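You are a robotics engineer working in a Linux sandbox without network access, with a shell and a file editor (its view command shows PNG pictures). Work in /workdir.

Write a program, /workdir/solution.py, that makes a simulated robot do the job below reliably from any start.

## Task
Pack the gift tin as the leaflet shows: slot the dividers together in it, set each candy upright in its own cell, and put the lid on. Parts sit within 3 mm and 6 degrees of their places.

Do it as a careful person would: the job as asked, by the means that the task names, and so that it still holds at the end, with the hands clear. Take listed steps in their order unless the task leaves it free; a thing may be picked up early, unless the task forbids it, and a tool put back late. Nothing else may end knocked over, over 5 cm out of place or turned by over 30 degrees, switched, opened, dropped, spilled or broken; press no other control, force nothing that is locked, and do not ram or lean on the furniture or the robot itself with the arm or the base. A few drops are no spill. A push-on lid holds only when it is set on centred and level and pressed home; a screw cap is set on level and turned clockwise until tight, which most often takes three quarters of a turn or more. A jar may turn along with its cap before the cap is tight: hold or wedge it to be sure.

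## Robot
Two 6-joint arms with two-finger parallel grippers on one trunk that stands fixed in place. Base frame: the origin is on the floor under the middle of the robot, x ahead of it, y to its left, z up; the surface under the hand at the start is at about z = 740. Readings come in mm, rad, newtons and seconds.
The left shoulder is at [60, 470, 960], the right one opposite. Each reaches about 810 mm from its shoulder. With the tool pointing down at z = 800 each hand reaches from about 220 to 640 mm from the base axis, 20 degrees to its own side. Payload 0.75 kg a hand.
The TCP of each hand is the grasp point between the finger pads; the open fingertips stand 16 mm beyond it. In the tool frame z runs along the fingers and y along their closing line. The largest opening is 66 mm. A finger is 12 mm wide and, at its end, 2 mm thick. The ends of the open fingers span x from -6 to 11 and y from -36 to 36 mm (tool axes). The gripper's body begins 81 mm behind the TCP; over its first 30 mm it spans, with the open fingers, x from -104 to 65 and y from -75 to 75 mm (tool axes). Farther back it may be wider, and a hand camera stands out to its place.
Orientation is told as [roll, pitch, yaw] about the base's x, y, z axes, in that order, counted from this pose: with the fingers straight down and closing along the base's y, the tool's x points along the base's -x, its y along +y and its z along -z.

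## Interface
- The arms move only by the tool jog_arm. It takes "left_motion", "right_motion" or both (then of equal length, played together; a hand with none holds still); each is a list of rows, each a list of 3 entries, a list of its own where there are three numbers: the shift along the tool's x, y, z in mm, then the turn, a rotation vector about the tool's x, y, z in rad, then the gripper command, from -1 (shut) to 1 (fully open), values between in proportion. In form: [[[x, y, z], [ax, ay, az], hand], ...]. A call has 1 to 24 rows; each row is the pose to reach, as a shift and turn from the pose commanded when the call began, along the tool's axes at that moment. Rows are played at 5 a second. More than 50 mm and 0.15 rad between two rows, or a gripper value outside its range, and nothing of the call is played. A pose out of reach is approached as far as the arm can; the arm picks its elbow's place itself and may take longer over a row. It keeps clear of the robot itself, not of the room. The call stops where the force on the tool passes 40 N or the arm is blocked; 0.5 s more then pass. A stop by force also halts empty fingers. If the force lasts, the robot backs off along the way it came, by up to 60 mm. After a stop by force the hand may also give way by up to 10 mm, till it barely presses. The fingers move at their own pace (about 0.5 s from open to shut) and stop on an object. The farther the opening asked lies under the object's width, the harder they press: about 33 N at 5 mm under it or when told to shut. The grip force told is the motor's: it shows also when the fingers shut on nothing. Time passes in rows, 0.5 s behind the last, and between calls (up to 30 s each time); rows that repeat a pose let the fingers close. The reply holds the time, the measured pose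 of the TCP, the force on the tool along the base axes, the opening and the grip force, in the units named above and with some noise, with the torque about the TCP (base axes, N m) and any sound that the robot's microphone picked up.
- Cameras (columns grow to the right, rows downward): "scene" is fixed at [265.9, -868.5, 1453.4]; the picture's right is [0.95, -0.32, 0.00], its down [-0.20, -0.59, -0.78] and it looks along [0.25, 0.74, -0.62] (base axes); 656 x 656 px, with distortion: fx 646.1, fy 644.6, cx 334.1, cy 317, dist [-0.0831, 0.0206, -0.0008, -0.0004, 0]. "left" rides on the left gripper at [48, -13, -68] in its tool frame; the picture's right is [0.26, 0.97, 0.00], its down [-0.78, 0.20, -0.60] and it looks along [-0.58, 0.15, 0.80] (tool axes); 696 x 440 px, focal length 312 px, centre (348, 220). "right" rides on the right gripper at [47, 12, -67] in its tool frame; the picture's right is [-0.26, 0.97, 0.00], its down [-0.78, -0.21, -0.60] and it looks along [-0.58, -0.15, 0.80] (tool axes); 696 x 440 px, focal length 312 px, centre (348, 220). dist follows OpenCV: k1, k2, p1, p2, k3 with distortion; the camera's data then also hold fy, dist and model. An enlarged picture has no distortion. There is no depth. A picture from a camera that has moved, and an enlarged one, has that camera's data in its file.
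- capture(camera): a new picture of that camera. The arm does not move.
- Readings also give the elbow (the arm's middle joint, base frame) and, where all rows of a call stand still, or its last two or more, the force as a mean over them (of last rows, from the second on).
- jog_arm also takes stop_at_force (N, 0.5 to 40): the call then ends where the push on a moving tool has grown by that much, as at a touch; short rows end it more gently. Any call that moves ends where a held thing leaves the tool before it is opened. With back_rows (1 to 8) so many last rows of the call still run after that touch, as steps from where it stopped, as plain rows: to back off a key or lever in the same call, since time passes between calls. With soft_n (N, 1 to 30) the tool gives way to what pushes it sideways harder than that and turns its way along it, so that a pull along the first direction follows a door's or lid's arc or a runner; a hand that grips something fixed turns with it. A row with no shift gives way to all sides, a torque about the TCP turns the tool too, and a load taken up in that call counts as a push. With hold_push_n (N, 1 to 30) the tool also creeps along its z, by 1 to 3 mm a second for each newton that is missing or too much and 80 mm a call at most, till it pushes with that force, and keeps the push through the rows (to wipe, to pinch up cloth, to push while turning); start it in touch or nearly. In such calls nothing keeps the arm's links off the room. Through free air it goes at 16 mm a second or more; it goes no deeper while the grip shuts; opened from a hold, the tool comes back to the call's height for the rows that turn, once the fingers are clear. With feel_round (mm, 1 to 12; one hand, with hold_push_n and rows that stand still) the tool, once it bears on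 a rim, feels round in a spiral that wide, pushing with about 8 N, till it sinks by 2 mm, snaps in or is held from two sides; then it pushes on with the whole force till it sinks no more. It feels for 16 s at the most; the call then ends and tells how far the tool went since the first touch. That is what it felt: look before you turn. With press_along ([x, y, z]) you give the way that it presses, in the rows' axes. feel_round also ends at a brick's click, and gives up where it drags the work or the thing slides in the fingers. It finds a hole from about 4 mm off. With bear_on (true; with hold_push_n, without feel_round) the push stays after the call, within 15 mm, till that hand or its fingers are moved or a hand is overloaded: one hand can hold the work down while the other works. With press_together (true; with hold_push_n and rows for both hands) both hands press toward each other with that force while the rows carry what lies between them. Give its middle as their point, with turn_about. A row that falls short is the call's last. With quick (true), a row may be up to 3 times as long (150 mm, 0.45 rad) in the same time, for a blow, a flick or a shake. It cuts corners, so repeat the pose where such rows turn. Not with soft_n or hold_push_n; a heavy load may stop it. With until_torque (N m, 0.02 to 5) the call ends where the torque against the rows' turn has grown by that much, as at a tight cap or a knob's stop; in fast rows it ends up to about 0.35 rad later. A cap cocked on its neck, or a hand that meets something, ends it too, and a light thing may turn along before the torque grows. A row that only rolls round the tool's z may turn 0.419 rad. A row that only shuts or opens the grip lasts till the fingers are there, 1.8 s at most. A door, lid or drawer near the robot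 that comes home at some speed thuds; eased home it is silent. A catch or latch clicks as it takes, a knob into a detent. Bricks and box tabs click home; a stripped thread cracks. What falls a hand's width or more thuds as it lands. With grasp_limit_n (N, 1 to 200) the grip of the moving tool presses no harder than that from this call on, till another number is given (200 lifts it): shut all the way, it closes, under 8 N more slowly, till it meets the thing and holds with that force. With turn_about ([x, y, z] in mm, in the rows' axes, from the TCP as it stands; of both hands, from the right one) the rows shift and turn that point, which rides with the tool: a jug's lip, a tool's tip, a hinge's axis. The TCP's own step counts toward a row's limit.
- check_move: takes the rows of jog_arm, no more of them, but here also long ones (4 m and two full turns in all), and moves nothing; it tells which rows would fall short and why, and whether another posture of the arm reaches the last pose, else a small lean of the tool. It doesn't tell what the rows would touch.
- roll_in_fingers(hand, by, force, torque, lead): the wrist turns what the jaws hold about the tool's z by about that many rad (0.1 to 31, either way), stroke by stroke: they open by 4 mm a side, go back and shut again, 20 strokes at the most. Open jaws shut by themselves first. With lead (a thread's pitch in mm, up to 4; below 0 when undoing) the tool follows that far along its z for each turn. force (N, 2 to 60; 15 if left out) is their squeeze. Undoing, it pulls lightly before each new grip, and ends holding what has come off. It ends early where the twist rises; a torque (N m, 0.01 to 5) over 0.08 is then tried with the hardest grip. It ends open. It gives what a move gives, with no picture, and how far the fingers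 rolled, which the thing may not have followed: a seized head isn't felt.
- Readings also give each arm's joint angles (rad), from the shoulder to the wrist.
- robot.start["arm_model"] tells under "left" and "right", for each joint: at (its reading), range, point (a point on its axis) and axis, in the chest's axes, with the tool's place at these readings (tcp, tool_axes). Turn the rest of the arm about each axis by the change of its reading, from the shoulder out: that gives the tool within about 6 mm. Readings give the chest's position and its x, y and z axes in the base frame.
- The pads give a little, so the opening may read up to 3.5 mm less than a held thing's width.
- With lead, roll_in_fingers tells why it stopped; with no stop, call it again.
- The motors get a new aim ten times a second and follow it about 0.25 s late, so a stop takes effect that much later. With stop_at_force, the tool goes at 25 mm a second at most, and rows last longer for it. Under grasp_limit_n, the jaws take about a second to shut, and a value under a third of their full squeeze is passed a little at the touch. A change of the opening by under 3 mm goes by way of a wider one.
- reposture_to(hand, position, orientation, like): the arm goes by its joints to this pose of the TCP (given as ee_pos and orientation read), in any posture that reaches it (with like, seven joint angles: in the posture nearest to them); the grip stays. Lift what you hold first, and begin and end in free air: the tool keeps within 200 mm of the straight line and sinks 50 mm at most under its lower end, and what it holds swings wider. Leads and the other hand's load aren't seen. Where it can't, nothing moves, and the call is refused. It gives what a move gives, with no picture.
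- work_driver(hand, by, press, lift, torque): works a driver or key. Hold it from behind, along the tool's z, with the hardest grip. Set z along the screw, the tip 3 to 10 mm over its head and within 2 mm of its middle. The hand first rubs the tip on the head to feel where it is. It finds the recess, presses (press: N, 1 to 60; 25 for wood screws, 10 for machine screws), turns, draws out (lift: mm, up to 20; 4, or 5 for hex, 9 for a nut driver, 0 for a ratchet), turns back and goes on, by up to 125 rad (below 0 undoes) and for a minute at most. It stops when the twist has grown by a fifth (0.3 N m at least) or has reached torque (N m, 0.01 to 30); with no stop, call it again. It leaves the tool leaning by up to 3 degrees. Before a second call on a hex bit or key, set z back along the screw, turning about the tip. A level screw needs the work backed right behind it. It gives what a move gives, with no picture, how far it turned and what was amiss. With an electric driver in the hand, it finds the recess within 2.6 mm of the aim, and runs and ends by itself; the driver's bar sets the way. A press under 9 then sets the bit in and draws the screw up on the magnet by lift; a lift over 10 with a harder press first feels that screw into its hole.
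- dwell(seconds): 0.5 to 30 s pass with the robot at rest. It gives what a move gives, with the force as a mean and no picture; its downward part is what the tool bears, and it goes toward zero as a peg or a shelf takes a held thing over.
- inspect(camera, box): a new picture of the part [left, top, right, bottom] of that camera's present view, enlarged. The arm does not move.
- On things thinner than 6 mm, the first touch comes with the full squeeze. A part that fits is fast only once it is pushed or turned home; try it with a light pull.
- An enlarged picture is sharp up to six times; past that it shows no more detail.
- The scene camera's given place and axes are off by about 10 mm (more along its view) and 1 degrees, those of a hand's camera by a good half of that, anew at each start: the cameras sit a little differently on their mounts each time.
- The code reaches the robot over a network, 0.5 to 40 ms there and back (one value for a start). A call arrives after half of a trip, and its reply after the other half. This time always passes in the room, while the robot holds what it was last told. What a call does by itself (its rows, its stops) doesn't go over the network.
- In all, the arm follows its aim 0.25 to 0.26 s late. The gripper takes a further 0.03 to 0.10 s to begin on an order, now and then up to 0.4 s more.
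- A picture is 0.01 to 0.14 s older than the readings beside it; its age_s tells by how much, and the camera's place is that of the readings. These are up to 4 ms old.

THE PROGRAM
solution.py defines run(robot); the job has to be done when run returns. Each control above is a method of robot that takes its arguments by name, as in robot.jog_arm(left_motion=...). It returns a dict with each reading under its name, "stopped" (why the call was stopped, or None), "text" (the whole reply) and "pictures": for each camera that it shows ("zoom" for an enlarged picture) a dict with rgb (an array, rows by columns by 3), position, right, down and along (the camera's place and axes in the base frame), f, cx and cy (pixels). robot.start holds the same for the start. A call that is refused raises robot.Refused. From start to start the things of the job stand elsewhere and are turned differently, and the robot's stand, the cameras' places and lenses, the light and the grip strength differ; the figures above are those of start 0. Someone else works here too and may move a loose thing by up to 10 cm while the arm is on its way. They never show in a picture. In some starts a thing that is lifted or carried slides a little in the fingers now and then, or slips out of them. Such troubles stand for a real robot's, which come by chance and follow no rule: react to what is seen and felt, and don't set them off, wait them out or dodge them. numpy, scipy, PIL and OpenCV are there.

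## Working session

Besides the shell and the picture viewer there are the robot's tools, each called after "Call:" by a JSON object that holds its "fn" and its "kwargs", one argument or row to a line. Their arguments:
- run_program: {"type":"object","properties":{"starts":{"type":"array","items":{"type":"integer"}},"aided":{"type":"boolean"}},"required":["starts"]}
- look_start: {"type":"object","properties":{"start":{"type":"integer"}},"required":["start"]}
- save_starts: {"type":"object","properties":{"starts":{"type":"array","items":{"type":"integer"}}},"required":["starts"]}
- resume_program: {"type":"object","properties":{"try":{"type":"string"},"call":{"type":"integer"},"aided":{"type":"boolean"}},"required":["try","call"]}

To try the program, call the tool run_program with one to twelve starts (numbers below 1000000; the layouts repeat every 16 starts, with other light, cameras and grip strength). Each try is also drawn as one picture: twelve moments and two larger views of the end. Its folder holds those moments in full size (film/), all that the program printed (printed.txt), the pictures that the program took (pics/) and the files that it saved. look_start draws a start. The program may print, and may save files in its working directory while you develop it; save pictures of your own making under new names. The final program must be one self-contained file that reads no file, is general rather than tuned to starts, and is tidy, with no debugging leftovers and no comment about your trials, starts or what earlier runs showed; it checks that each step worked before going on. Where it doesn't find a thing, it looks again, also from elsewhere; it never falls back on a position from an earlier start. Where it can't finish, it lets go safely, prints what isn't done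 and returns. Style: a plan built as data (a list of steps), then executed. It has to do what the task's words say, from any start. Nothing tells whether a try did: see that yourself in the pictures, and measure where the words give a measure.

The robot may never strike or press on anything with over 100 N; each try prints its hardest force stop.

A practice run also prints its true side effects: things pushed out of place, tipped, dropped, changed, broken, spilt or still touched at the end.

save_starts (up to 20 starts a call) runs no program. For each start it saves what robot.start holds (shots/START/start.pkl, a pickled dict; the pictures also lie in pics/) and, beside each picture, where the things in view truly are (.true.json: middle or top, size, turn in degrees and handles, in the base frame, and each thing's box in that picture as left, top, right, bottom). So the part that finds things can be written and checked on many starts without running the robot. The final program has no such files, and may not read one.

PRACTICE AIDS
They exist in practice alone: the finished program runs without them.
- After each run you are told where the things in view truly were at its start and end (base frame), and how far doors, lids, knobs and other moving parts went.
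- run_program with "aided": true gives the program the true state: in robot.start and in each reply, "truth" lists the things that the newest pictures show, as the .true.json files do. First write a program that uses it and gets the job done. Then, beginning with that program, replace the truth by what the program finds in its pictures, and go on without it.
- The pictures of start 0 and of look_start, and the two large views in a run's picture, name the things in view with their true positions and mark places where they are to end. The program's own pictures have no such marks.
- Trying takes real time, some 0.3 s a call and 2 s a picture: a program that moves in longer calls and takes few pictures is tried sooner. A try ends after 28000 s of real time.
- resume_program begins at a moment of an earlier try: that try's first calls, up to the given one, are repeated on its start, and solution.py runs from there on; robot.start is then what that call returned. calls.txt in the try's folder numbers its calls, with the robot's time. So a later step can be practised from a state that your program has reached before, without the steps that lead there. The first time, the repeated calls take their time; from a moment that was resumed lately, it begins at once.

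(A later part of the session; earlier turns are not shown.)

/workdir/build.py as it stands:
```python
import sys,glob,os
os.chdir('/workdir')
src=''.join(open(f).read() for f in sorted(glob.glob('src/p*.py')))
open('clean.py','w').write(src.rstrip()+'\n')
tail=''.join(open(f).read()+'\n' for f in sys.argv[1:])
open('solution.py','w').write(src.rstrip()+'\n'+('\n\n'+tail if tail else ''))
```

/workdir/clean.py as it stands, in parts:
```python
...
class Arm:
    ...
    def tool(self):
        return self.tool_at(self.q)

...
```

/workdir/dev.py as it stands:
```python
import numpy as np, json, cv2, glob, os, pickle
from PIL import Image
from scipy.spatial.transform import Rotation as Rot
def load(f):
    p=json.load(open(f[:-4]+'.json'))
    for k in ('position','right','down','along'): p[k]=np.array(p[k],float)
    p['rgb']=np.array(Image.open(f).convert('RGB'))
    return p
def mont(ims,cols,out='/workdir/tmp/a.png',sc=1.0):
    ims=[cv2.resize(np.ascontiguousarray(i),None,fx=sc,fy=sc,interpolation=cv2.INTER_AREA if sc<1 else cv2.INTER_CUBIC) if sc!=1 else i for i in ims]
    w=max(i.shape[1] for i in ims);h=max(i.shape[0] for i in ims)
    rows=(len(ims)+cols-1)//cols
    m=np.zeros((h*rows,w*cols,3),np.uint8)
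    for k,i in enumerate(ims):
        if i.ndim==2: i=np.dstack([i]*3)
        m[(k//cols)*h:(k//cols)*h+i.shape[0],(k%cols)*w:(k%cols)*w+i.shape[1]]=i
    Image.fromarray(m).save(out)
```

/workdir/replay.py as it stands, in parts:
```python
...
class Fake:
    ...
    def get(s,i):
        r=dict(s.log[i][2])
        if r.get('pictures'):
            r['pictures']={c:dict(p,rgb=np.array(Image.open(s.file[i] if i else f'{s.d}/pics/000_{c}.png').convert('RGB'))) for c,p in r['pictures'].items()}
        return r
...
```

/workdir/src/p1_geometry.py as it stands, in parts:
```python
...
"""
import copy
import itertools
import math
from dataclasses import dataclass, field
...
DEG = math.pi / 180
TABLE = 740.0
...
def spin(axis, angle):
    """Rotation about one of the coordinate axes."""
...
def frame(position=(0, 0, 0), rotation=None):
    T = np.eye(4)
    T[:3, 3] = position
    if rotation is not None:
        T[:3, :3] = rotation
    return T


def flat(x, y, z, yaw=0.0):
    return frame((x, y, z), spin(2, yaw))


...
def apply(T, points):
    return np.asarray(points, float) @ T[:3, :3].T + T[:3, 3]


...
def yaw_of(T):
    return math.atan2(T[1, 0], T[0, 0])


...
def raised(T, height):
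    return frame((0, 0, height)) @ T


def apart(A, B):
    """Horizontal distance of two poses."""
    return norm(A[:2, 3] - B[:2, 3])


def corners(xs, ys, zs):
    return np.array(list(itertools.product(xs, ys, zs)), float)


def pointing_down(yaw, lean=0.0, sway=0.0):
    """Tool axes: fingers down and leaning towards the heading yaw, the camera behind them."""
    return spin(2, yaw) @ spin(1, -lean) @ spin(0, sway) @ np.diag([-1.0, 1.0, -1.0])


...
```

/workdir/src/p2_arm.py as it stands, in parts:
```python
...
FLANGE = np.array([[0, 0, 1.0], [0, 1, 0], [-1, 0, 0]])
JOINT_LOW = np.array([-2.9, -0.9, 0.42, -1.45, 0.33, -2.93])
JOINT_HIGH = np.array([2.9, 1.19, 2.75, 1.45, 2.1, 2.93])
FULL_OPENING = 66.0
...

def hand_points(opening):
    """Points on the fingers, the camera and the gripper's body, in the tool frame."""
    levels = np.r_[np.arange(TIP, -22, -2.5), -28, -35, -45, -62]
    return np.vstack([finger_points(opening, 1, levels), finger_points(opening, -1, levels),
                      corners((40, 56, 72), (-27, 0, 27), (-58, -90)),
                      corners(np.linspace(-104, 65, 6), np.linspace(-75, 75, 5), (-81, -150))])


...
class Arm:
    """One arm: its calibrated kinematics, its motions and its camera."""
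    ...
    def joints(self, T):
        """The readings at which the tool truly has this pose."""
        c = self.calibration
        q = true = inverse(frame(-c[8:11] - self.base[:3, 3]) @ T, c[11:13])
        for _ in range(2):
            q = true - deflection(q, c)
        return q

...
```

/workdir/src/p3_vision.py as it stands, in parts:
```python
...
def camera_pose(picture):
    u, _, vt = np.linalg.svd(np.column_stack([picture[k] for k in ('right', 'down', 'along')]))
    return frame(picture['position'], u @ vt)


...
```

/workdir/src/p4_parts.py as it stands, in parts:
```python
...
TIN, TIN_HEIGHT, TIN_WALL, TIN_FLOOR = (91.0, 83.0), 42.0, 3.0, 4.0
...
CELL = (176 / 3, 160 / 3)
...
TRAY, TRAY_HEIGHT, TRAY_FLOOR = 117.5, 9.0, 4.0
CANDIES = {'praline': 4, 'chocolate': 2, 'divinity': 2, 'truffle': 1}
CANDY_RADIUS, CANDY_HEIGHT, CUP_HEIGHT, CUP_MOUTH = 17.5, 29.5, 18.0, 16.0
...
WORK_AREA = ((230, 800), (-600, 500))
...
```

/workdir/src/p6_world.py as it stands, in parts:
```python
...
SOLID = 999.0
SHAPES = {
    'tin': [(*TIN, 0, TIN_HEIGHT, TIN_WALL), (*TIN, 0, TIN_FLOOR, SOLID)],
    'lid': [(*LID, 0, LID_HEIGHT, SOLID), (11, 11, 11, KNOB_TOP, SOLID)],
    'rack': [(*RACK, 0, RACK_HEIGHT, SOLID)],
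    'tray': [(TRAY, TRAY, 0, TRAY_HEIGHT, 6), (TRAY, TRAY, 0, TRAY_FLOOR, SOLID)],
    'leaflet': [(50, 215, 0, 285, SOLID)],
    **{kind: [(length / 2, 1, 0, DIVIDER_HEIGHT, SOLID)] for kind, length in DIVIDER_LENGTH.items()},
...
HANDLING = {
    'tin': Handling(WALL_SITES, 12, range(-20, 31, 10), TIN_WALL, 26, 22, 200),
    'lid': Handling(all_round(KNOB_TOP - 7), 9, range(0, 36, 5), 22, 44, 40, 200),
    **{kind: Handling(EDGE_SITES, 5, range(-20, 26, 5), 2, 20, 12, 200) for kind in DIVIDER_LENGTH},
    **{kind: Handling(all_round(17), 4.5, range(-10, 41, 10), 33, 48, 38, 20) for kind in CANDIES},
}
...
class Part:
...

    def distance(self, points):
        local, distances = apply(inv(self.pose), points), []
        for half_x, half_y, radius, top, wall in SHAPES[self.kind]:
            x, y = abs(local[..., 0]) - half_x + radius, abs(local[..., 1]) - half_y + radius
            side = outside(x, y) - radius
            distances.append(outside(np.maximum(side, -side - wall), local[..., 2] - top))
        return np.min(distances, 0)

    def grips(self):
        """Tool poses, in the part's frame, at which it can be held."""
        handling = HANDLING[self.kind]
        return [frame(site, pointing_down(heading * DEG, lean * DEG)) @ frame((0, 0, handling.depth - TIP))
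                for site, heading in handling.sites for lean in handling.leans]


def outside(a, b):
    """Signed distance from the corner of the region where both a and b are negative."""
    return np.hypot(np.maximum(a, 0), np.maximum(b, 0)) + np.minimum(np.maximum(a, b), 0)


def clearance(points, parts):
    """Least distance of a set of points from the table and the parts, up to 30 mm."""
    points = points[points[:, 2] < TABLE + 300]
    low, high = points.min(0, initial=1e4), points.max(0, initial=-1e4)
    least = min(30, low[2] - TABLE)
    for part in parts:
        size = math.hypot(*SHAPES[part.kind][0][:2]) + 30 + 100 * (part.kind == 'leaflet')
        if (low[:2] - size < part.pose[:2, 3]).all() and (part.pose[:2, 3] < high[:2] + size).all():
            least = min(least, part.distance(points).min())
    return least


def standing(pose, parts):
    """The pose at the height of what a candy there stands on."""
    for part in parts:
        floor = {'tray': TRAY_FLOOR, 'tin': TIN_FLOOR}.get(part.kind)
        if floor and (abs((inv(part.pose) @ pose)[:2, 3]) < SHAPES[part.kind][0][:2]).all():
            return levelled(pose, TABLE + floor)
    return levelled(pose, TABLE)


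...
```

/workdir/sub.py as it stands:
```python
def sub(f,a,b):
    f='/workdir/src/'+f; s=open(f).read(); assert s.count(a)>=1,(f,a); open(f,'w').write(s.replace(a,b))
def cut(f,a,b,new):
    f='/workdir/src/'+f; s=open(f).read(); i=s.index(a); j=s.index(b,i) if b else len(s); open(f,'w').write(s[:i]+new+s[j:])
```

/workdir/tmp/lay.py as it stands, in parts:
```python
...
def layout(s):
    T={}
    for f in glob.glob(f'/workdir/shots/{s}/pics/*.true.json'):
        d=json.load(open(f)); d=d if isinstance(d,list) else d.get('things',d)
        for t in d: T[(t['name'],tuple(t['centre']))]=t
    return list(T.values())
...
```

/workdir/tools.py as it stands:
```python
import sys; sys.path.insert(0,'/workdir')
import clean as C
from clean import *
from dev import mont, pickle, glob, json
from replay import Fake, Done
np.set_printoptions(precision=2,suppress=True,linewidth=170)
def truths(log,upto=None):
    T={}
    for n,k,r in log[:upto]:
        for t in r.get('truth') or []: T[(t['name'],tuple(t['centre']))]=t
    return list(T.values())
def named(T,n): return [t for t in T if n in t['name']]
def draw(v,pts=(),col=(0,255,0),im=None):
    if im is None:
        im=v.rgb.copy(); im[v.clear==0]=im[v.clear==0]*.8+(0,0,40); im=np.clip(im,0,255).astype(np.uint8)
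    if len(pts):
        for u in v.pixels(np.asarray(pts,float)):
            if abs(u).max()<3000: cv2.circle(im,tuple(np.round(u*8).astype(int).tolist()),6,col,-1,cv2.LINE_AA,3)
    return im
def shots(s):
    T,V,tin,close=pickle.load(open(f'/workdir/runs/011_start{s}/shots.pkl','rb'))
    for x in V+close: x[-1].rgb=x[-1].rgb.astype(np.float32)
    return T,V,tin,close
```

```bash
cd /workdir && python - <<'E'
from sub import *
sub('p6_world.py',"range(-10, 41, 10), 33, 48, 38, 20)","range(-20, 41, 10), 33, 48, 38, 20)")
sub('p6_world.py',"'leaflet': [(50, 215, 0, 285, SOLID)]","'leaflet': [(50, 260, 0, 310, SOLID)]")
sub('p6_world.py',"+ 30 + 100 * (part.kind == 'leaflet')","+ 30")
sub('p2_arm.py',"def hand_points(opening):","@functools.cache\ndef hand_points(opening):")
sub('p1_geometry.py','import copy\n','import copy\nimport functools\n')
open('src/p6z_planner.py','w').write('''# ---------------------------------------------------------------------------------- planning

@dataclass
class Transfer:
    score: float
    arm: Arm
    part: Part
    grip: np.ndarray
    goal: np.ndarray


def ease(arm, T, opening, others, least_room):
    """How well a hand can work at a pose, by its room and its reach; -inf where it can't."""
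    slack = min(arm.slack(T), arm.slack(raised(T, 55)))
    room = clearance(apply(T, hand_points(opening)), others) if slack > 0.06 else -math.inf
    return min(room, 4) + 12 * min(slack, 0.3) + 6 * -T[2, 2] if room > least_room else -math.inf


def approach_opening(part):
    handling = HANDLING[part.kind]
    return handling.release + 2 if part.packed else handling.approach


def turned(kind, goal):
    """All poses that come to the same for this kind of part."""
    return [goal @ flat(0, 0, 0, yaw * DEG) for yaw in range(0, 360, 30 if kind == 'truffle' else 180)]


def plan_transfer(arms, part, goals, parts):
    """The easiest way to take a part to one of the goals in a single grip, or None."""
    others, handling = [other for other in parts if other is not part], HANDLING[part.kind]
    chosen = None
    for arm, grip in itertools.product(arms, part.grips()):
        picking = ease(arm, part.pose @ grip, approach_opening(part), others, -1.5 if part.packed else 1)
        for goal in goals if picking > -math.inf else ():
            score = picking + 1.5 * ease(arm, goal @ grip, handling.release, others, -0.2)
            if score > (chosen.score if chosen else -math.inf):
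                chosen = Transfer(score, arm, part, grip, goal)
    return chosen


def strain(arm, pose, easy):
    """By how much a place lies beyond an arm's easy reach."""
    return max(0, apart(arm.base, pose) - easy)


def free_spots(candy, parts, picker, placer):
    """Free places for a candy among the other things, the handiest for the two arms first."""
    others = [other for other in parts if other is not candy]
    loose = np.float32([part.pose[:2, 3] for part in parts if part.kind != 'leaflet'])
    covered, spots = cv2.convexHull(loose), []
    for x, y in itertools.product(range(290, 620, 20), range(-420, 300, 20)):
        spot = standing(flat(x, y, TABLE), others)
        room = min(part.distance(raised(spot, 7)[:3, 3] + ring3(14)).min() if part.kind != 'tray' else
                   abs(abs((inv(part.pose) @ spot)[:2, 3]).max() - TRAY) for part in others)
        if room > 28 and cv2.pointPolygonTest(covered, (x, y), True) > -10:
            cost = strain(picker, spot, 560) + strain(placer, spot, 500) + 0.1 * apart(spot, candy.pose)
            spots.append((cost - min(room, 50), spot))
    return [spot for _, spot in sorted(spots, key=lambda entry: entry[0])]


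def plan_restaging(arms, candy, goals, parts):
    """A transfer of a candy to a free place from which it can go on to one of the goals."""
    routes = [free_spots(candy, parts, picker, placer) for picker in arms[::-1] for placer in arms[::-1]]
    others = [other for other in parts if other is not candy]
    for rank, spots in itertools.product(range(0, 12, 3), routes):
        if rank < len(spots):
            yaws = [spots[rank] @ flat(0, 0, 0, yaw * DEG) for yaw in range(0, 360, 60)]
            first = plan_transfer(arms, candy, yaws, parts)
            if first and (not goals or plan_transfer(arms, Part(candy.kind, first.goal), goals, others)):
                return first
    return None


def in_the_way(station, parts):
    """The loose candies that stand where the tin is to go."""
    return [part for part in parts if part.kind in CANDIES and not part.packed
            and outside(*(abs((inv(station) @ part.pose)[:2, 3]) - TIN)) < CANDY_RADIUS + 14]


def stations(tin, arms, parts):
    """Places at which both arms can work in the tin, the handiest first."""
    fixed, hull = [p for p in parts if p is not tin and p.kind not in CANDIES], tin.hull() + (0, 0, 6)
    rated = [(sum(strain(arm, tin.pose, 560) for arm in arms) - 25, tin.pose)]
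    for x, y, turn in itertools.product(range(340, 481, 10), range(-90, 91, 10), range(-30, 31, 10)):
        pose = flat(x, y, TABLE, yaw_of(tin.pose) + turn * DEG)
        points = apply(pose, hull)
        if points[:, 0].min() > WORK_AREA[0][0] + 20 and min(p.distance(points).min() for p in fixed if p.kind != 'tray') > 14:
            if all(outside(*(abs(apply(inv(p.pose), points)[:, :2]) - TRAY).T).min() > 14 for p in fixed if p.kind == 'tray'):
                cost = sum(strain(arm, pose, 560) for arm in arms) + 8 * len(in_the_way(pose, parts))
                rated.append((cost + 0.03 * apart(pose, tin.pose) + 0.15 * abs(turn), pose))
    return [pose for _, pose in sorted(rated, key=lambda entry: entry[0])]


''')
sub('p6z_planner.py',"""        room = min(part.distance(raised(spot, 7)[:3, 3] + ring3(14)).min() if part.kind != 'tray' else
                   abs(abs((inv(part.pose) @ spot)[:2, 3]).max() - TRAY) for part in others)
        if room > 28 and""","""        room = min(abs(part.margin(spot[:3, 3])) if part.kind == 'tray' else part.margin(spot[:3, 3])
                   for part in others)
        if room > 40 and""")
sub('p6z_planner.py',"min(room, 50)","min(room, 60)")
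cut('p6z_planner.py',"        if points[:, 0].min() > WORK","    return [pose for _, pose in sorted(rated","""        if points[:, 0].min() > WORK_AREA[0][0] + 20 and min(p.margin(points).min() for p in fixed) > 14:
            cost = sum(strain(arm, pose, 560) for arm in arms) + 8 * len(in_the_way(pose, parts))
            rated.append((cost + 0.03 * apart(pose, tin.pose) + 0.15 * abs(turn), pose))
""")
sub('p6z_planner.py',"tin.hull() + (0, 0, 6)","tin.hull()")
sub('p6z_planner.py',"outside(*(abs((inv(station) @ part.pose)[:2, 3]) - TIN)) < CANDY_RADIUS + 14]","Part('tin', station).margin(part.pose[:3, 3]) < CANDY_RADIUS + 14]")
cut('p6_world.py',"    def distance(self","    def grips","""    def margin(self, points, prism=0):
        \"\"\"Horizontal distance of points from the part's outline, below zero inside it.\"\"\"
        half_x, half_y, radius, *_ = SHAPES[self.kind][prism]
        local = abs((points - self.pose[:3, 3]) @ self.pose[:3, :2]) + radius
        return outside(local[..., 0] - half_x, local[..., 1] - half_y) - radius

    def distance(self, points):
        heights, distances = (points - self.pose[:3, 3]) @ self.pose[:3, 2], []
        for prism, (*_, top, wall) in enumerate(SHAPES[self.kind]):
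            side = self.margin(points, prism)
            distances.append(outside(np.maximum(side, -side - wall), heights - top))
        return np.min(distances, 0)

""")
sub('p6_world.py',"if floor and (abs((inv(part.pose) @ pose)[:2, 3]) < SHAPES[part.kind][0][:2]).all():","if floor and part.margin(pose[:3, 3]) < 0:")
E
python build.py; cat > tmp/w2.py <<'E'
import sys,time; sys.path.insert(0,'/workdir')
from tools import *
from tmp.lay import layout
KIND={'pecan praline':'praline','pecan chocolate':'chocolate','divinity candy':'divinity','foil truffle':'truffle','gift tin':'tin','window lid':'lid','candy tray':'tray','long divider':'long divider','short divider':'short divider'}
class R: start=pickle.load(open('/workdir/shots/0/start.pkl','rb'))
arms=[Arm(R,s) for s in('left','right')]
def world(s):
    T=layout(s); parts=[]
    for t in T:
        if t['name'] in KIND:
            k=KIND[t['name']]; parts.append(Part(k,flat(*t['centre'][:2],TABLE+(6 if 'divider' in k else 4 if k in CANDIES and t['centre'][2]>757 else 0),np.radians(t['yaw']))))
        if t['name']=='leaflet': parts.append(Part('leaflet',flat(t['centre'][0]-92,t['centre'][1],TABLE)@frame((0,0,0),spin(1,27*DEG))@frame((50,0,0))))
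    D=[p for p in parts if 'divider' in p.kind]; c=np.mean([p.pose[:2,3] for p in D],0); parts.append(Part('rack',flat(*c,TABLE,yaw_of(D[0].pose))))
    return parts
JOB=[('long divider',0,.5),('long divider',0,-.5),('short divider',.5,0),('short divider',-.5,0),('praline',-1,1),('praline',-1,0),('praline',1,0),('praline',1,-1),('chocolate',1,1),('chocolate',-1,-1),('divinity',0,1),('divinity',0,-1),('truffle',0,0),('lid',0,0)]
def d(t): return t.arm.side[0]+'%d'%round(np.degrees(math.asin(t.grip[0,2]*0+(t.grip[2,0]))))+'(%.0f)'%t.score
def sim(parts):
    t0=time.time(); tin=[p for p in parts if p.kind=='tin'][0]; st=stations(tin,arms,parts)[0]; out=[]
    if st is not tin.pose:
        ghost=Part('tin',st)
        for c in in_the_way(st,parts):
            t=plan_restaging(arms,c,[],parts+[ghost]); out.append('clear:'+(d(t) if t else 'FAIL'))
            if t: c.pose=t.goal
        t=plan_transfer(arms,tin,[st],parts); out.append('tin:'+(d(t) if t else 'FAIL')); tin.pose=st
    for k,i,j in JOB:
        goal=tin.pose@flat(i*CELL[0],j*CELL[1],30 if k=='lid' else 4,90*DEG*(k=='short divider')); G=turned(k,goal)
        cs=[p for p in parts if p.kind==k and not p.packed]
        ts=[t for t in (plan_transfer(arms,p,G,parts) for p in cs) if t]; pre=''
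        if not ts and k in CANDIES:
            for p in cs:
                t=plan_restaging(arms,p,G,parts)
                if t: p.pose=t.goal; pre='*'+d(t); ts=[plan_transfer(arms,p,G,parts)]; break
        if not ts: out.append(k[0]+':FAIL'); p=cs[0]; p.pose=goal; p.packed=True; continue
        t=max(ts,key=lambda t:t.score); t.part.pose=t.goal; t.part.packed=True; out.append(k[0]+':'+pre+d(t))
    return st[:2,3].round(),round(np.degrees(yaw_of(st))%180),' '.join(out),round(time.time()-t0)
if __name__=='__main__':
  for s in range(int(sys.argv[1]),16,2): print(s,*sim(world(s)),flush=True)
E
(OMP_NUM_THREADS=1 python tmp/w2.py 0 > tmp/o0.txt 2>&1 &  OMP_NUM_THREADS=1 python tmp/w2.py 1 > tmp/o1.txt 2>&1; wait); cat tmp/o0.txt tmp/o1.txt
```

```text
0 [350. -30.] 5 clear:r0(34) tin:r0(34) l:l15(28) l:l5(32) s:l-5(32) s:l15(31) p:r-20(30) p:r-10(29) p:r-20(30) p:r-20(27) c:r10(29) c:r-20(28) d:r0(33) d:*r-30(31)r-10(32) t:r-20(30) l:l-25(32) 5
2 [360. -30.] 8 tin:r0(34) l:l5(32) l:l20(27) s:l15(31) s:l-10(32) p:r-20(30) p:r0(30) p:r10(29) p:r-20(29) c:r-30(20) c:*r-20(33)r10(29) d:r-10(31) d:r-30(23) t:r-20(29) l:l-20(33) 5
4 [360.   0.] 3 clear:r10(34) clear:r0(34) clear:r-20(33) tin:l20(32) l:l10(30) l:l0(33) s:l0(33) s:l10(32) p:r10(28) p:r-10(27) p:r0(30) p:r-20(29) c:r10(29) c:r-20(28) d:r0(34) d:r-20(30) t:r-20(28) l:l-15(33) 9
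6 [360.   0.] 3 clear:r-20(33) clear:r0(34) tin:r-20(31) l:l0(33) l:l10(30) s:l10(32) s:l0(33) p:r-20(29) p:r0(30) p:r-20(30) p:r10(28) c:r20(23) c:r10(29) d:r-20(30) d:r-30(24) t:r-10(32) l:l-20(33) 6
8 [360.   0.] 178 clear:r-20(33) clear:r-20(33) clear:r0(34) tin:l-10(34) l:l10(31) l:l0(33) s:l0(33) s:l10(32) p:r10(28) p:r-20(30) p:r0(30) p:*r-30(31)r10(28) c:r10(29) c:r20(25) d:r-10(32) d:r-20(30) t:r-10(32) l:l-15(33) 7
10 [360.   0.] 12 clear:r-20(31) tin:l20(32) l:l5(30) l:l0(33) s:l0(33) s:l15(31) p:l-20(28) p:r-20(28) p:r0(30) p:r-20(29) c:r10(29) c:r-20(28) d:r0(34) d:r-10(30) t:r-30(26) l:l-35(26) 4
12 [340.  60.] 94 clear:r-20(33) clear:r10(34) clear:r-20(30) tin:l0(34) l:l0(33) l:l0(33) s:l0(33) s:l0(33) p:l-30(23) p:r-20(26) p:r0(29) p:r10(28) c:r10(26) c:FAIL d:l-20(30) d:r10(31) t:r-20(28) l:l-25(32) 16
14 [360.   0.] 91 clear:r-30(31) clear:r-10(34) clear:r0(34) tin:l-10(33) l:l10(32) l:l0(33) s:l10(30) s:l0(33) p:r-20(28) p:r-20(30) p:r0(30) p:r10(29) c:r-20(28) c:FAIL d:r-10(30) d:r0(34) t:r0(33) l:l-5(34) 9
1 [350. -50.] 2 clear:r0(34) tin:r0(34) l:l10(31) l:l-25(25) s:l20(30) s:l15(31) p:r-20(30) p:r0(30) p:r0(30) p:r10(29) c:r-20(30) c:r10(29) d:r0(33) d:r20(28) t:r-10(32) l:l-30(30) 6
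3 [360.   0.] 107 clear:r20(32) clear:r0(34) clear:r0(34) tin:l0(32) l:l-5(32) l:l-5(31) s:l0(33) s:l5(29) p:r10(29) p:r0(30) p:r-20(29) p:*r-20(33)r-20(26) c:r10(28) c:r20(28) d:r0(34) d:r-20(27) t:r0(33) l:l-25(32) 9
5 [350.   0.] 87 clear:r0(34) clear:r10(34) tin:l0(34) l:l10(32) l:l0(33) s:l10(31) s:l0(33) p:l10(29) p:r-20(30) p:r0(30) p:r20(27) c:r10(29) c:*r-30(29)r-20(28) d:r-10(30) d:l-40(22) t:r0(33) l:l-10(34) 8
7 [350.  50.] 0 clear:r-30(30) clear:r20(33) tin:l0(34) l:l0(33) l:l0(33) s:l0(33) s:l0(33) p:*r-30(28)l-20(27) p:r-20(29) p:r-20(29) p:*r-30(30)r-20(25) c:r10(28) c:FAIL d:r-10(30) d:r-20(26) t:r-10(31) l:l-30(30) 11
9 [360.   0.] 165 clear:r10(32) tin:r0(34) l:l0(33) l:l15(31) s:l15(31) s:l0(33) p:r-20(29) p:r0(30) p:r10(29) p:r-20(27) c:r-20(28) c:FAIL d:r-20(31) d:r0(34) t:r-10(32) l:l-20(33) 6
11 [350.  50.] 1 clear:l-20(33) clear:r-10(34) tin:l0(34) l:l0(33) l:l0(33) s:l0(33) s:l0(33) p:l-20(29) p:r-20(28) p:r-20(29) p:r-20(25) c:r10(28) c:*r-10(34)l-20(26) d:r-20(30) d:l-20(26) t:r-10(31) l:l-15(33) 8
13 [360.   0.] 74 tin:l0(34) l:l15(31) l:l0(33) s:l15(31) s:l0(33) p:r-20(27) p:r20(28) p:r0(30) p:r-20(28) c:r10(29) c:*r-30(29)r10(26) d:r-10(31) d:*r-30(31)r0(34) t:r-20(30) l:l-20(33) 5
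15 [350.  50.] 0 clear:r0(34) clear:r20(31) tin:l0(34) l:l0(33) l:l5(33) s:l5(33) s:l5(33) p:r-20(25) p:r-20(29) p:r-20(29) p:*l-40(28)l-20(30) c:r-30(23) c:r10(27) d:r-30(27) d:l-30(25) t:r-10(31) l:l-15(33) 6
```

```bash
cd /workdir && cat > tmp/w3.py <<'E'
import sys,time; sys.path.insert(0,'/workdir')
from tmp.w2 import *
for s in range(16):
    parts=world(s); out=[]
    for p in parts:
        if p.kind in CANDIES and min(apart(a.base,p.pose) for a in arms)>630:
            o=[q for q in parts if q is not p and q.kind!='tin']
            r=[]
            for a in arms:
                S=[(min(a.slack(p.pose@g),a.slack(raised(p.pose@g,55))),g) for g in p.grips()]
                r.append((round(apart(a.base,p.pose)),round(float(max(s for s,_ in S)),2),sum(s>.06 for s,_ in S),int(sum(ease(a,p.pose@g,48,o,1)>-1e9 for _,g in S))))
            out.append(f'{p.kind[0]}{p.pose[:2,3].round()}{r}')
    print(s,*out)
E
python tmp/w3.py | sed 's/np.int64//g'
```

```text
0 d[ 620. -111.][(807, -0.22, (0), 0), (665, 0.18, (13), 13)] p[ 696. -480.][(1143, -0.22, (0), 0), (636, 0.25, (35), 35)]
1
2 c[608. -72.][(771, -0.22, (0), 0), (677, 0.16, (9), 9)] t[ 681. -291.][(982, -0.22, (0), 0), (646, 0.24, (26), 26)] d[ 666. -153.][(869, -0.22, (0), 0), (684, 0.15, (8), 8)]
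3 d[ 646. -228.][(911, -0.22, (0), 0), (634, 0.26, (38), 38)]
4 t[ 606. -116.][(801, -0.22, (0), 0), (651, 0.23, (24), 24)]
5 d[621.  66.][(691, 0.11, (4), 4), (776, -0.22, (0), 0)]
6 d[ 648. -179.][(876, -0.22, (0), 0), (656, 0.21, (18), 18)]
7 c[598.   1.][(714, 0.05, (0), 0), (715, 0.04, (0), 0)] d[572. -89.][(758, -0.22, (0), 0), (638, 0.25, (35), 35)] p[ 685. -229.][(938, -0.22, (0), 0), (670, 0.18, (11), 10)]
8 p[ 661. -226.][(920, -0.22, (0), 0), (649, 0.23, (26), 26)]
9 c[643.  44.][(722, 0.0, (0), 0), (777, -0.22, (0), 0)]
10 t[635. -93.][(805, -0.22, (0), 0), (688, 0.13, (7), 7)]
11
12 p[551.  -8.][(685, 0.14, (9), 9), (674, 0.17, (12), 12)] t[ 658. -251.][(937, -0.22, (0), 0), (637, 0.25, (34), 34)]
13 d[ 657. -193.][(892, -0.22, (0), 0), (658, 0.21, (18), 16)] c[621. -78.][(784, -0.22, (0), 0), (684, 0.15, (8), 8)]
14 c[ 679. -317.][(1001, -0.22, (0), 0), (638, 0.26, (33), 33)] c[615.  -9.][(733, -0.08, (0), 0), (721, 0.01, (0), 0)]
15 d[637. 119.][(675, 0.16, (9), 9), (825, -0.22, (0), 0)] p[627.  49.][(706, 0.09, (3), 3), (769, -0.22, (0), 0)]
```

```bash
cd /workdir && cat > tmp/h1.py <<'E'
import sys; sys.path.insert(0,'/workdir')
from tools import *
ims=[]
for s in range(16):
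    st=pickle.load(open(f'shots/{s}/start.pkl','rb')); p=st['pictures']['scene']
    print(s,np.round(p['position']),np.round(p['along'],2),round(p['f']),p['rgb'].shape)
    class R: start=st
    for side in('right','left'):
        a=Arm(R,side); cam=camera_pose(p); K=np.array([[p['f'],0,p['cx']],[0,p.get('fy',p['f']),p['cy']],[0,0,1]])
        pr=lambda P:cv2.projectPoints(apply(inv(cam),P),np.zeros(3),np.zeros(3),K,np.array(p.get('dist',[0.]*5)))[0][:,0]
        u=pr(apply(a.tool,[[0,0,-60]]))[0]
        if not(90<u[0]<566 and 70<u[1]<586): continue
        im=cv2.resize(cv2.getRectSubPix(p['rgb'],(180,180),tuple(u.tolist())),None,fx=2.5,fy=2.5,interpolation=cv2.INTER_CUBIC)
        im=np.clip((im/255.)**.6*255,0,255).astype(np.uint8)
        for w in pr(apply(a.tool,hand_points(66))): cv2.circle(im,tuple(np.round((w-u+90)*2.5).astype(int).tolist()),1,(0,255,0),-1)
        ims.append((norm(a.tool[:3,3]-cam[:3,3]),im))
mont([i for _,i in sorted(ims,key=lambda x:x[0])][:8],4)
E
python tmp/h1.py
```

```text
0 [ 266. -868. 1453.] [ 0.25  0.74 -0.62] 646 (656, 656, 3)
1 [ -180. -1394.  1750.] [ 0.36  0.73 -0.58] 827 (656, 656, 3)
2 [  196. -1125.  1548.] [ 0.25  0.75 -0.61] 827 (656, 656, 3)
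3 [ 251.  708. 1497.] [ 0.2  -0.7  -0.69] 648 (656, 656, 3)
4 [ 226. -687. 1434.] [ 0.21  0.71 -0.67] 678 (656, 656, 3)
5 [ 187.  943. 1759.] [ 0.19 -0.66 -0.73] 827 (656, 656, 3)
6 [   64. -1418.  1766.] [ 0.26  0.77 -0.58] 827 (656, 656, 3)
7 [ -97. -734. 2307.] [ 0.31  0.44 -0.84] 827 (656, 656, 3)
8 [ 159.  592. 1627.] [ 0.2  -0.58 -0.79] 610 (656, 656, 3)
9 [-110. -596. 1923.] [ 0.42  0.42 -0.81] 766 (656, 656, 3)
10 [ 148. -654. 1394.] [ 0.42  0.65 -0.63] 668 (656, 656, 3)
11 [ 150.  736. 1532.] [ 0.26 -0.64 -0.72] 642 (656, 656, 3)
12 [  58. 1081. 1522.] [ 0.29 -0.79 -0.54] 774 (656, 656, 3)
13 [ 187. -742. 1395.] [ 0.34  0.65 -0.68] 745 (656, 656, 3)
14 [-298. -628. 2297.] [ 0.45  0.38 -0.81] 827 (656, 656, 3)
15 [ 101. 1152. 1586.] [ 0.27 -0.78 -0.57] 827 (656, 656, 3)
```

View /workdir/tmp/a.png

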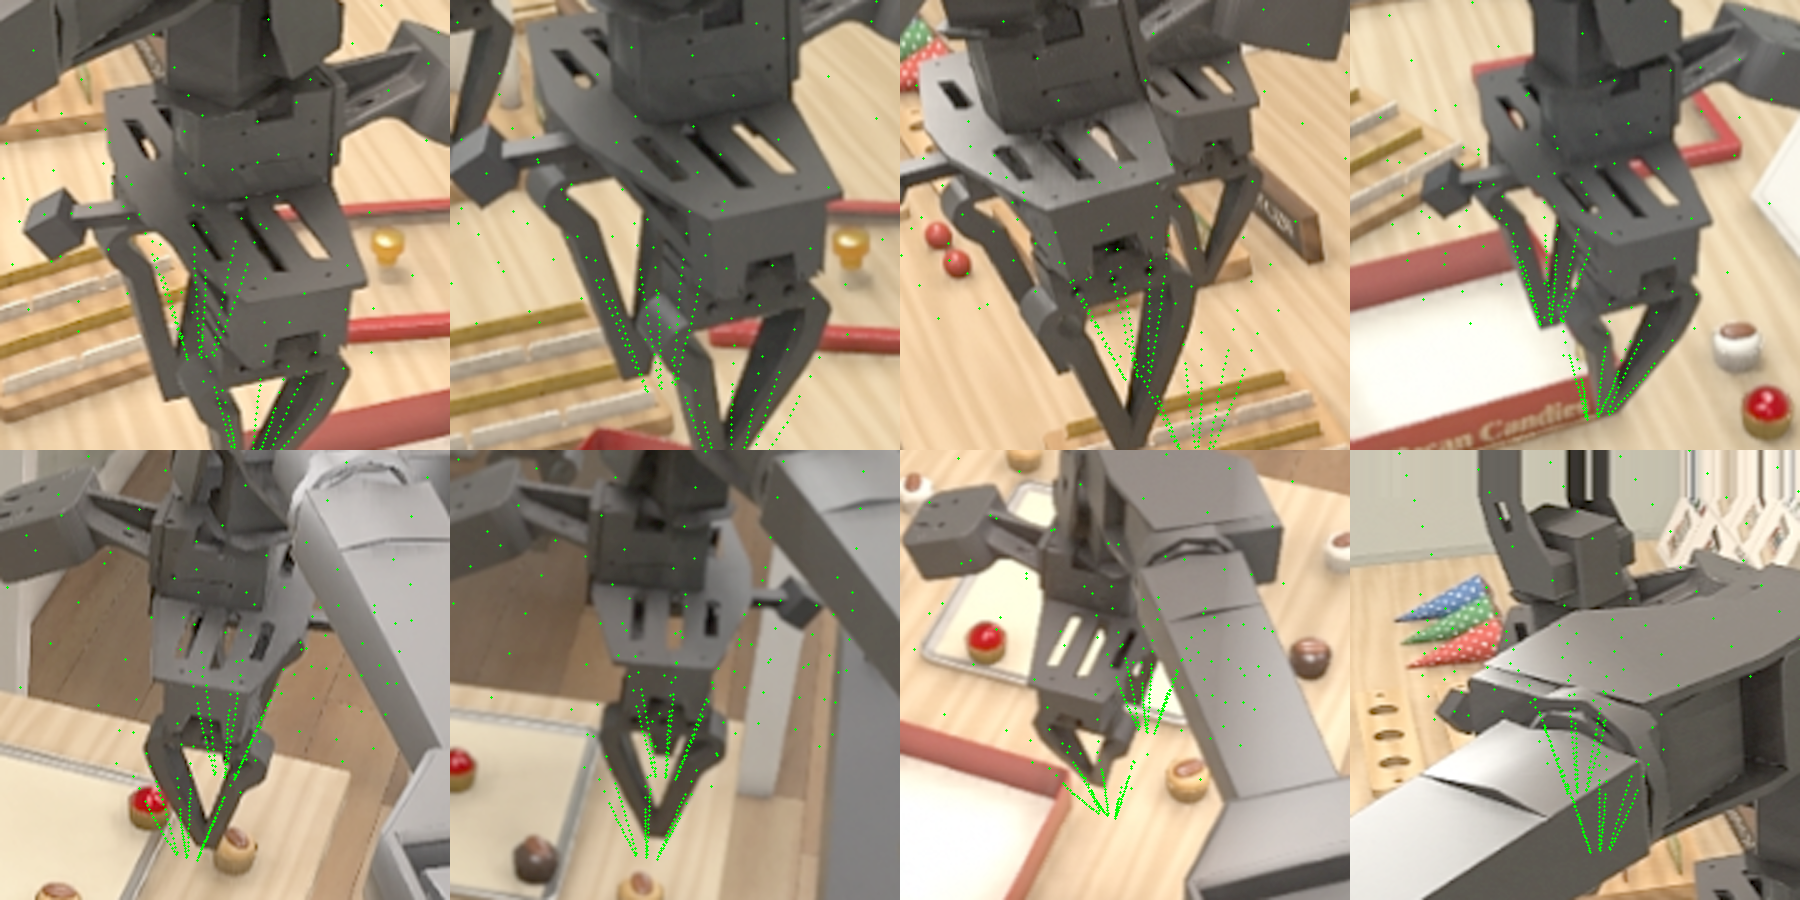

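```bash
cd /workdir && python - <<'E'
from sub import *
sub('p2_arm.py',"corners((40, 56, 72), (-27, 0, 27), (-58, -90)),","[(x, y, z) for x, z in ((40, -66), (58, -58), (72, -76)) for y in (-27, 0, 27)],")
E
python build.py; python - <<'E'
import sys; sys.path.insert(0,'/workdir')
from tmp.w2 import *
a=arms[1]
for r in (680,700,720,740):
  for lean in (30,35,40,45,50,55):
    T=frame(a.base[:3,3]*(1,1,0)+(r,0,757),pointing_down(0,lean*DEG))@frame((0,0,-13))
    print(r,lean,a.joints(T)[[1,2,4]],a.joints(raised(T,55))[[1,2,4]],round(a.slack(T),2))
print(R.start['arm_model']['right']['range'])
E
```

```text
680 30 [1.08 0.85 0.68] [0.99 0.85 0.78] 0.11
680 35 [1.03 1.   0.51] [0.93 1.   0.6 ] 0.16
680 40 [1.   1.11 0.34] [0.89 1.12 0.44] 0.01
680 45 [0.98 1.2  0.18] [0.86 1.22 0.28] -0.15
680 50 [0.97 1.27 0.03] [0.85 1.3  0.12] -0.3
680 55 [0.97 1.33 0.12] [0.85 1.36 0.03] -1.69
700 30 [1.2  0.6  0.81] [1.12 0.59 0.91] -0.01
700 35 [1.12 0.8  0.6 ] [1.03 0.81 0.7 ] 0.07
700 40 [1.07 0.94 0.43] [0.97 0.96 0.52] 0.1
700 45 [1.05 1.05 0.26] [0.94 1.07 0.35] -0.07
700 50 [1.03 1.14 0.1 ] [0.92 1.16 0.19] -0.23
700 55 [1.03 1.2  0.05] [0.91 1.24 0.04] -1.69
720 30 [1.4  0.2  1.02] [1.31 0.2  1.11] -0.22
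720 35 [1.26 0.52 0.75] [1.17 0.52 0.84] -0.07
720 40 [1.17 0.74 0.53] [1.07 0.75 0.62] 0.02
720 45 [1.13 0.88 0.35] [1.02 0.9  0.44] 0.02
720 50 [1.1  0.98 0.19] [0.99 1.01 0.27] -0.14
720 55 [1.1  1.06 0.03] [0.98 1.1  0.11] -0.3
740 30 [1.4  0.2  1.02] [1.32 0.2  1.11] -0.22
740 35 [1.42 0.2  0.91] [1.33 0.2  1.  ] -0.23
740 40 [1.36 0.36 0.73] [1.25 0.4  0.8 ] -0.17
740 45 [1.24 0.64 0.48] [1.13 0.67 0.55] -0.05
740 50 [1.2  0.78 0.29] [1.08 0.82 0.36] -0.04
740 55 [1.18 0.88 0.12] [1.06 0.93 0.2 ] -0.21
[[-3.05433, 3.05433], [-1.81514, 1.22173], [0.0, 0.0], [0.03491, 3.10669], [-3.05433, 3.05433], [-1.8326, 2.19911], [-3.05433, 3.05433]]
```

```bash
cd /workdir && python - <<'E'
from sub import *
sub('p2_arm.py',"-1.45, 0.33, -2.93]","-1.45, 0.1, -2.93]")
sub('p2_arm.py',"[2.9, 1.19, 2.75","[2.9, 1.21, 2.75")
sub('p6_world.py',"range(-20, 41, 10), 33","(*range(-20, 41, 10), 45, 50, 55), 33")
sub('p6z_planner.py',"if slack > 0.06 else","if slack > 0.035 else")
E
python build.py; (OMP_NUM_THREADS=1 python tmp/w2.py 0 > tmp/o0.txt 2>&1 &  OMP_NUM_THREADS=1 python tmp/w2.py 1 > tmp/o1.txt 2>&1; wait); cat tmp/o0.txt tmp/o1.txt | grep -E "FAIL|^(7|9|12|14|15) "; python - <<'E'
import sys; sys.path.insert(0,'/workdir')
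from tools import *
ims=[]
for s in (0,3,10):
  T,V,tin,close=shots(s)
  for t,side,v in close:
    if 'lid' in t['name']: ims.append(draw(v))
mont(ims[:6],3,sc=.9)
E
```

```text
12 [340.  60.] 94 clear:r-20(33) clear:r0(34) clear:r-30(31) tin:l0(34) l:l0(33) l:l0(33) s:l0(33) s:l0(33) p:l-30(24) p:r-20(26) p:r0(30) p:r10(29) c:r10(26) c:r-30(21) d:l-20(30) d:r0(32) t:r-20(29) l:l-25(32) 8
14 [360.   0.] 91 clear:r-30(31) clear:r0(34) clear:r0(34) tin:l-10(33) l:l10(32) l:l0(33) s:l10(31) s:l0(33) p:r-20(28) p:r-20(30) p:r0(30) p:r10(29) c:r-20(28) c:*r-45(27)r10(27) d:r-10(31) d:r0(34) t:r0(33) l:l0(34) 11
7 [350.  50.] 0 clear:r-30(31) clear:r20(33) tin:l0(34) l:l0(33) l:l0(33) s:l0(33) s:l0(33) p:r10(25) p:r-20(29) p:r-20(30) p:*r-30(31)r-20(26) c:r10(28) c:*r-40(28)r-30(24) d:r-10(30) d:r-20(26) t:r-10(31) l:l-30(30) 9
9 [360.   0.] 165 clear:r10(33) tin:r0(34) l:l0(33) l:l10(32) s:l15(31) s:l0(33) p:r-20(29) p:r0(30) p:r-10(30) p:r-20(28) c:r-20(28) c:*l-45(27)l-20(29) d:r-20(31) d:r0(34) t:r-10(32) l:l-20(33) 7
15 [350.  50.] 0 clear:r0(34) clear:r20(32) tin:l0(34) l:l0(33) l:l0(33) s:l0(33) s:l0(33) p:r-20(26) p:r-20(30) p:r-20(29) p:*l-40(28)l-20(30) c:r-30(24) c:r10(28) d:r-30(28) d:l-30(27) t:r-10(31) l:l-15(33) 9
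```

View /workdir/tmp/a.png

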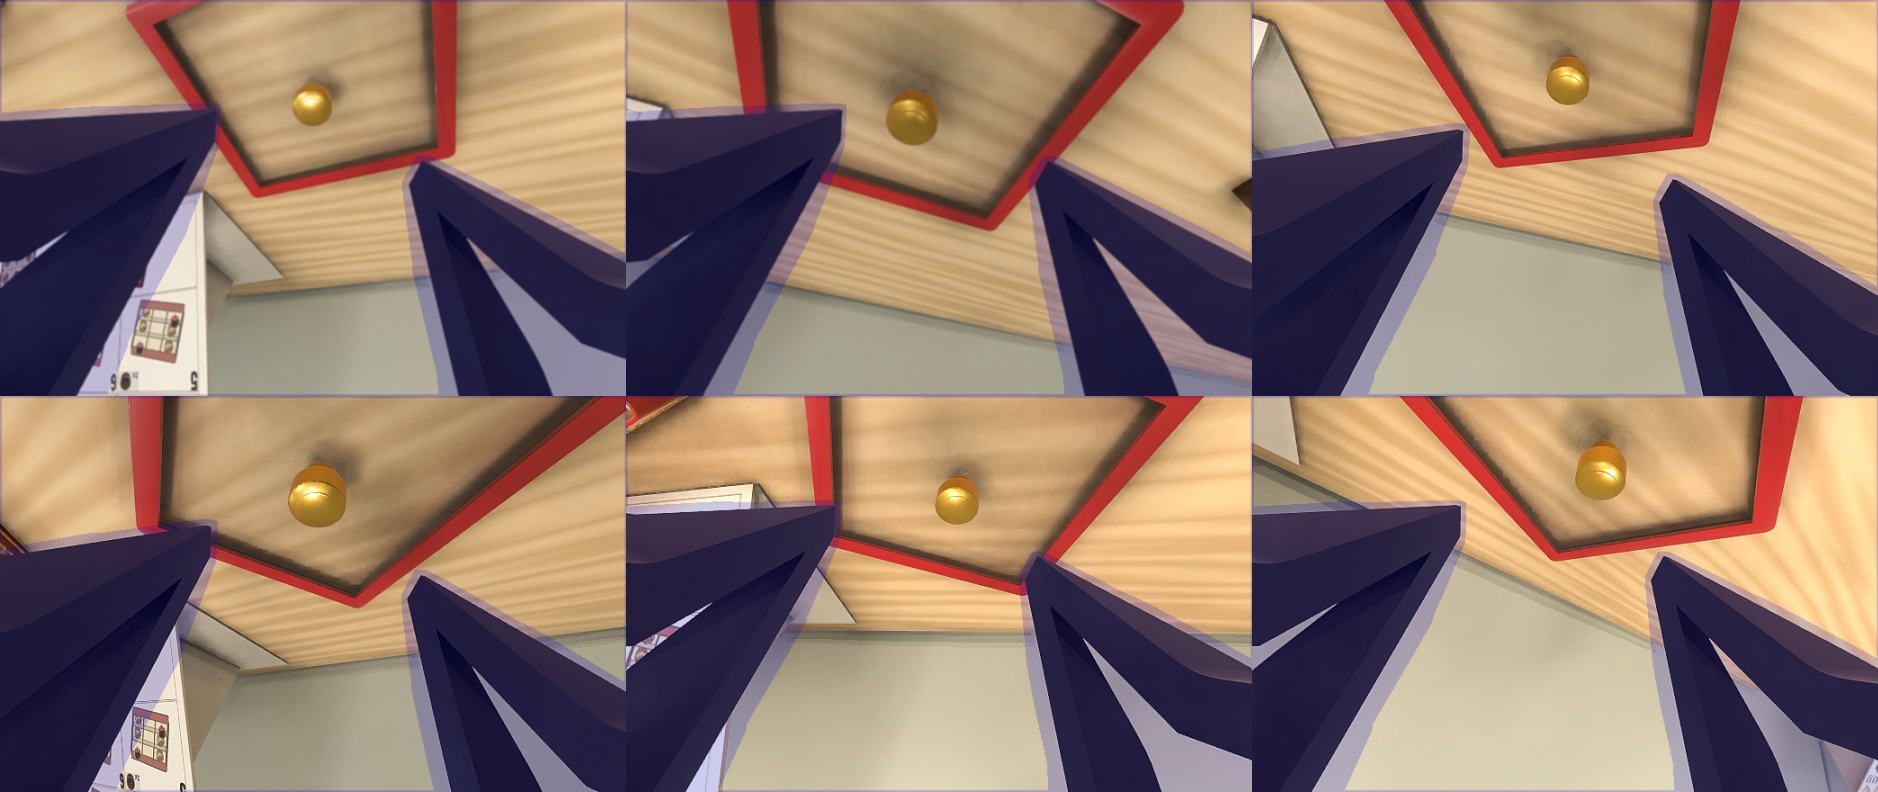

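```bash
cd /workdir && python - <<'E'
import sys; sys.path.insert(0,'/workdir')
from tools import *
ims=[]
for s in (0,3,14):
  T,V,tin,close=shots(s)
  D=[v for t,side,v in close if 'divider' in t['name']]
  ims+=[draw(D[0]),draw(D[3])]
mont(ims,2,sc=1.2)
E
```

```text
(no output)
```

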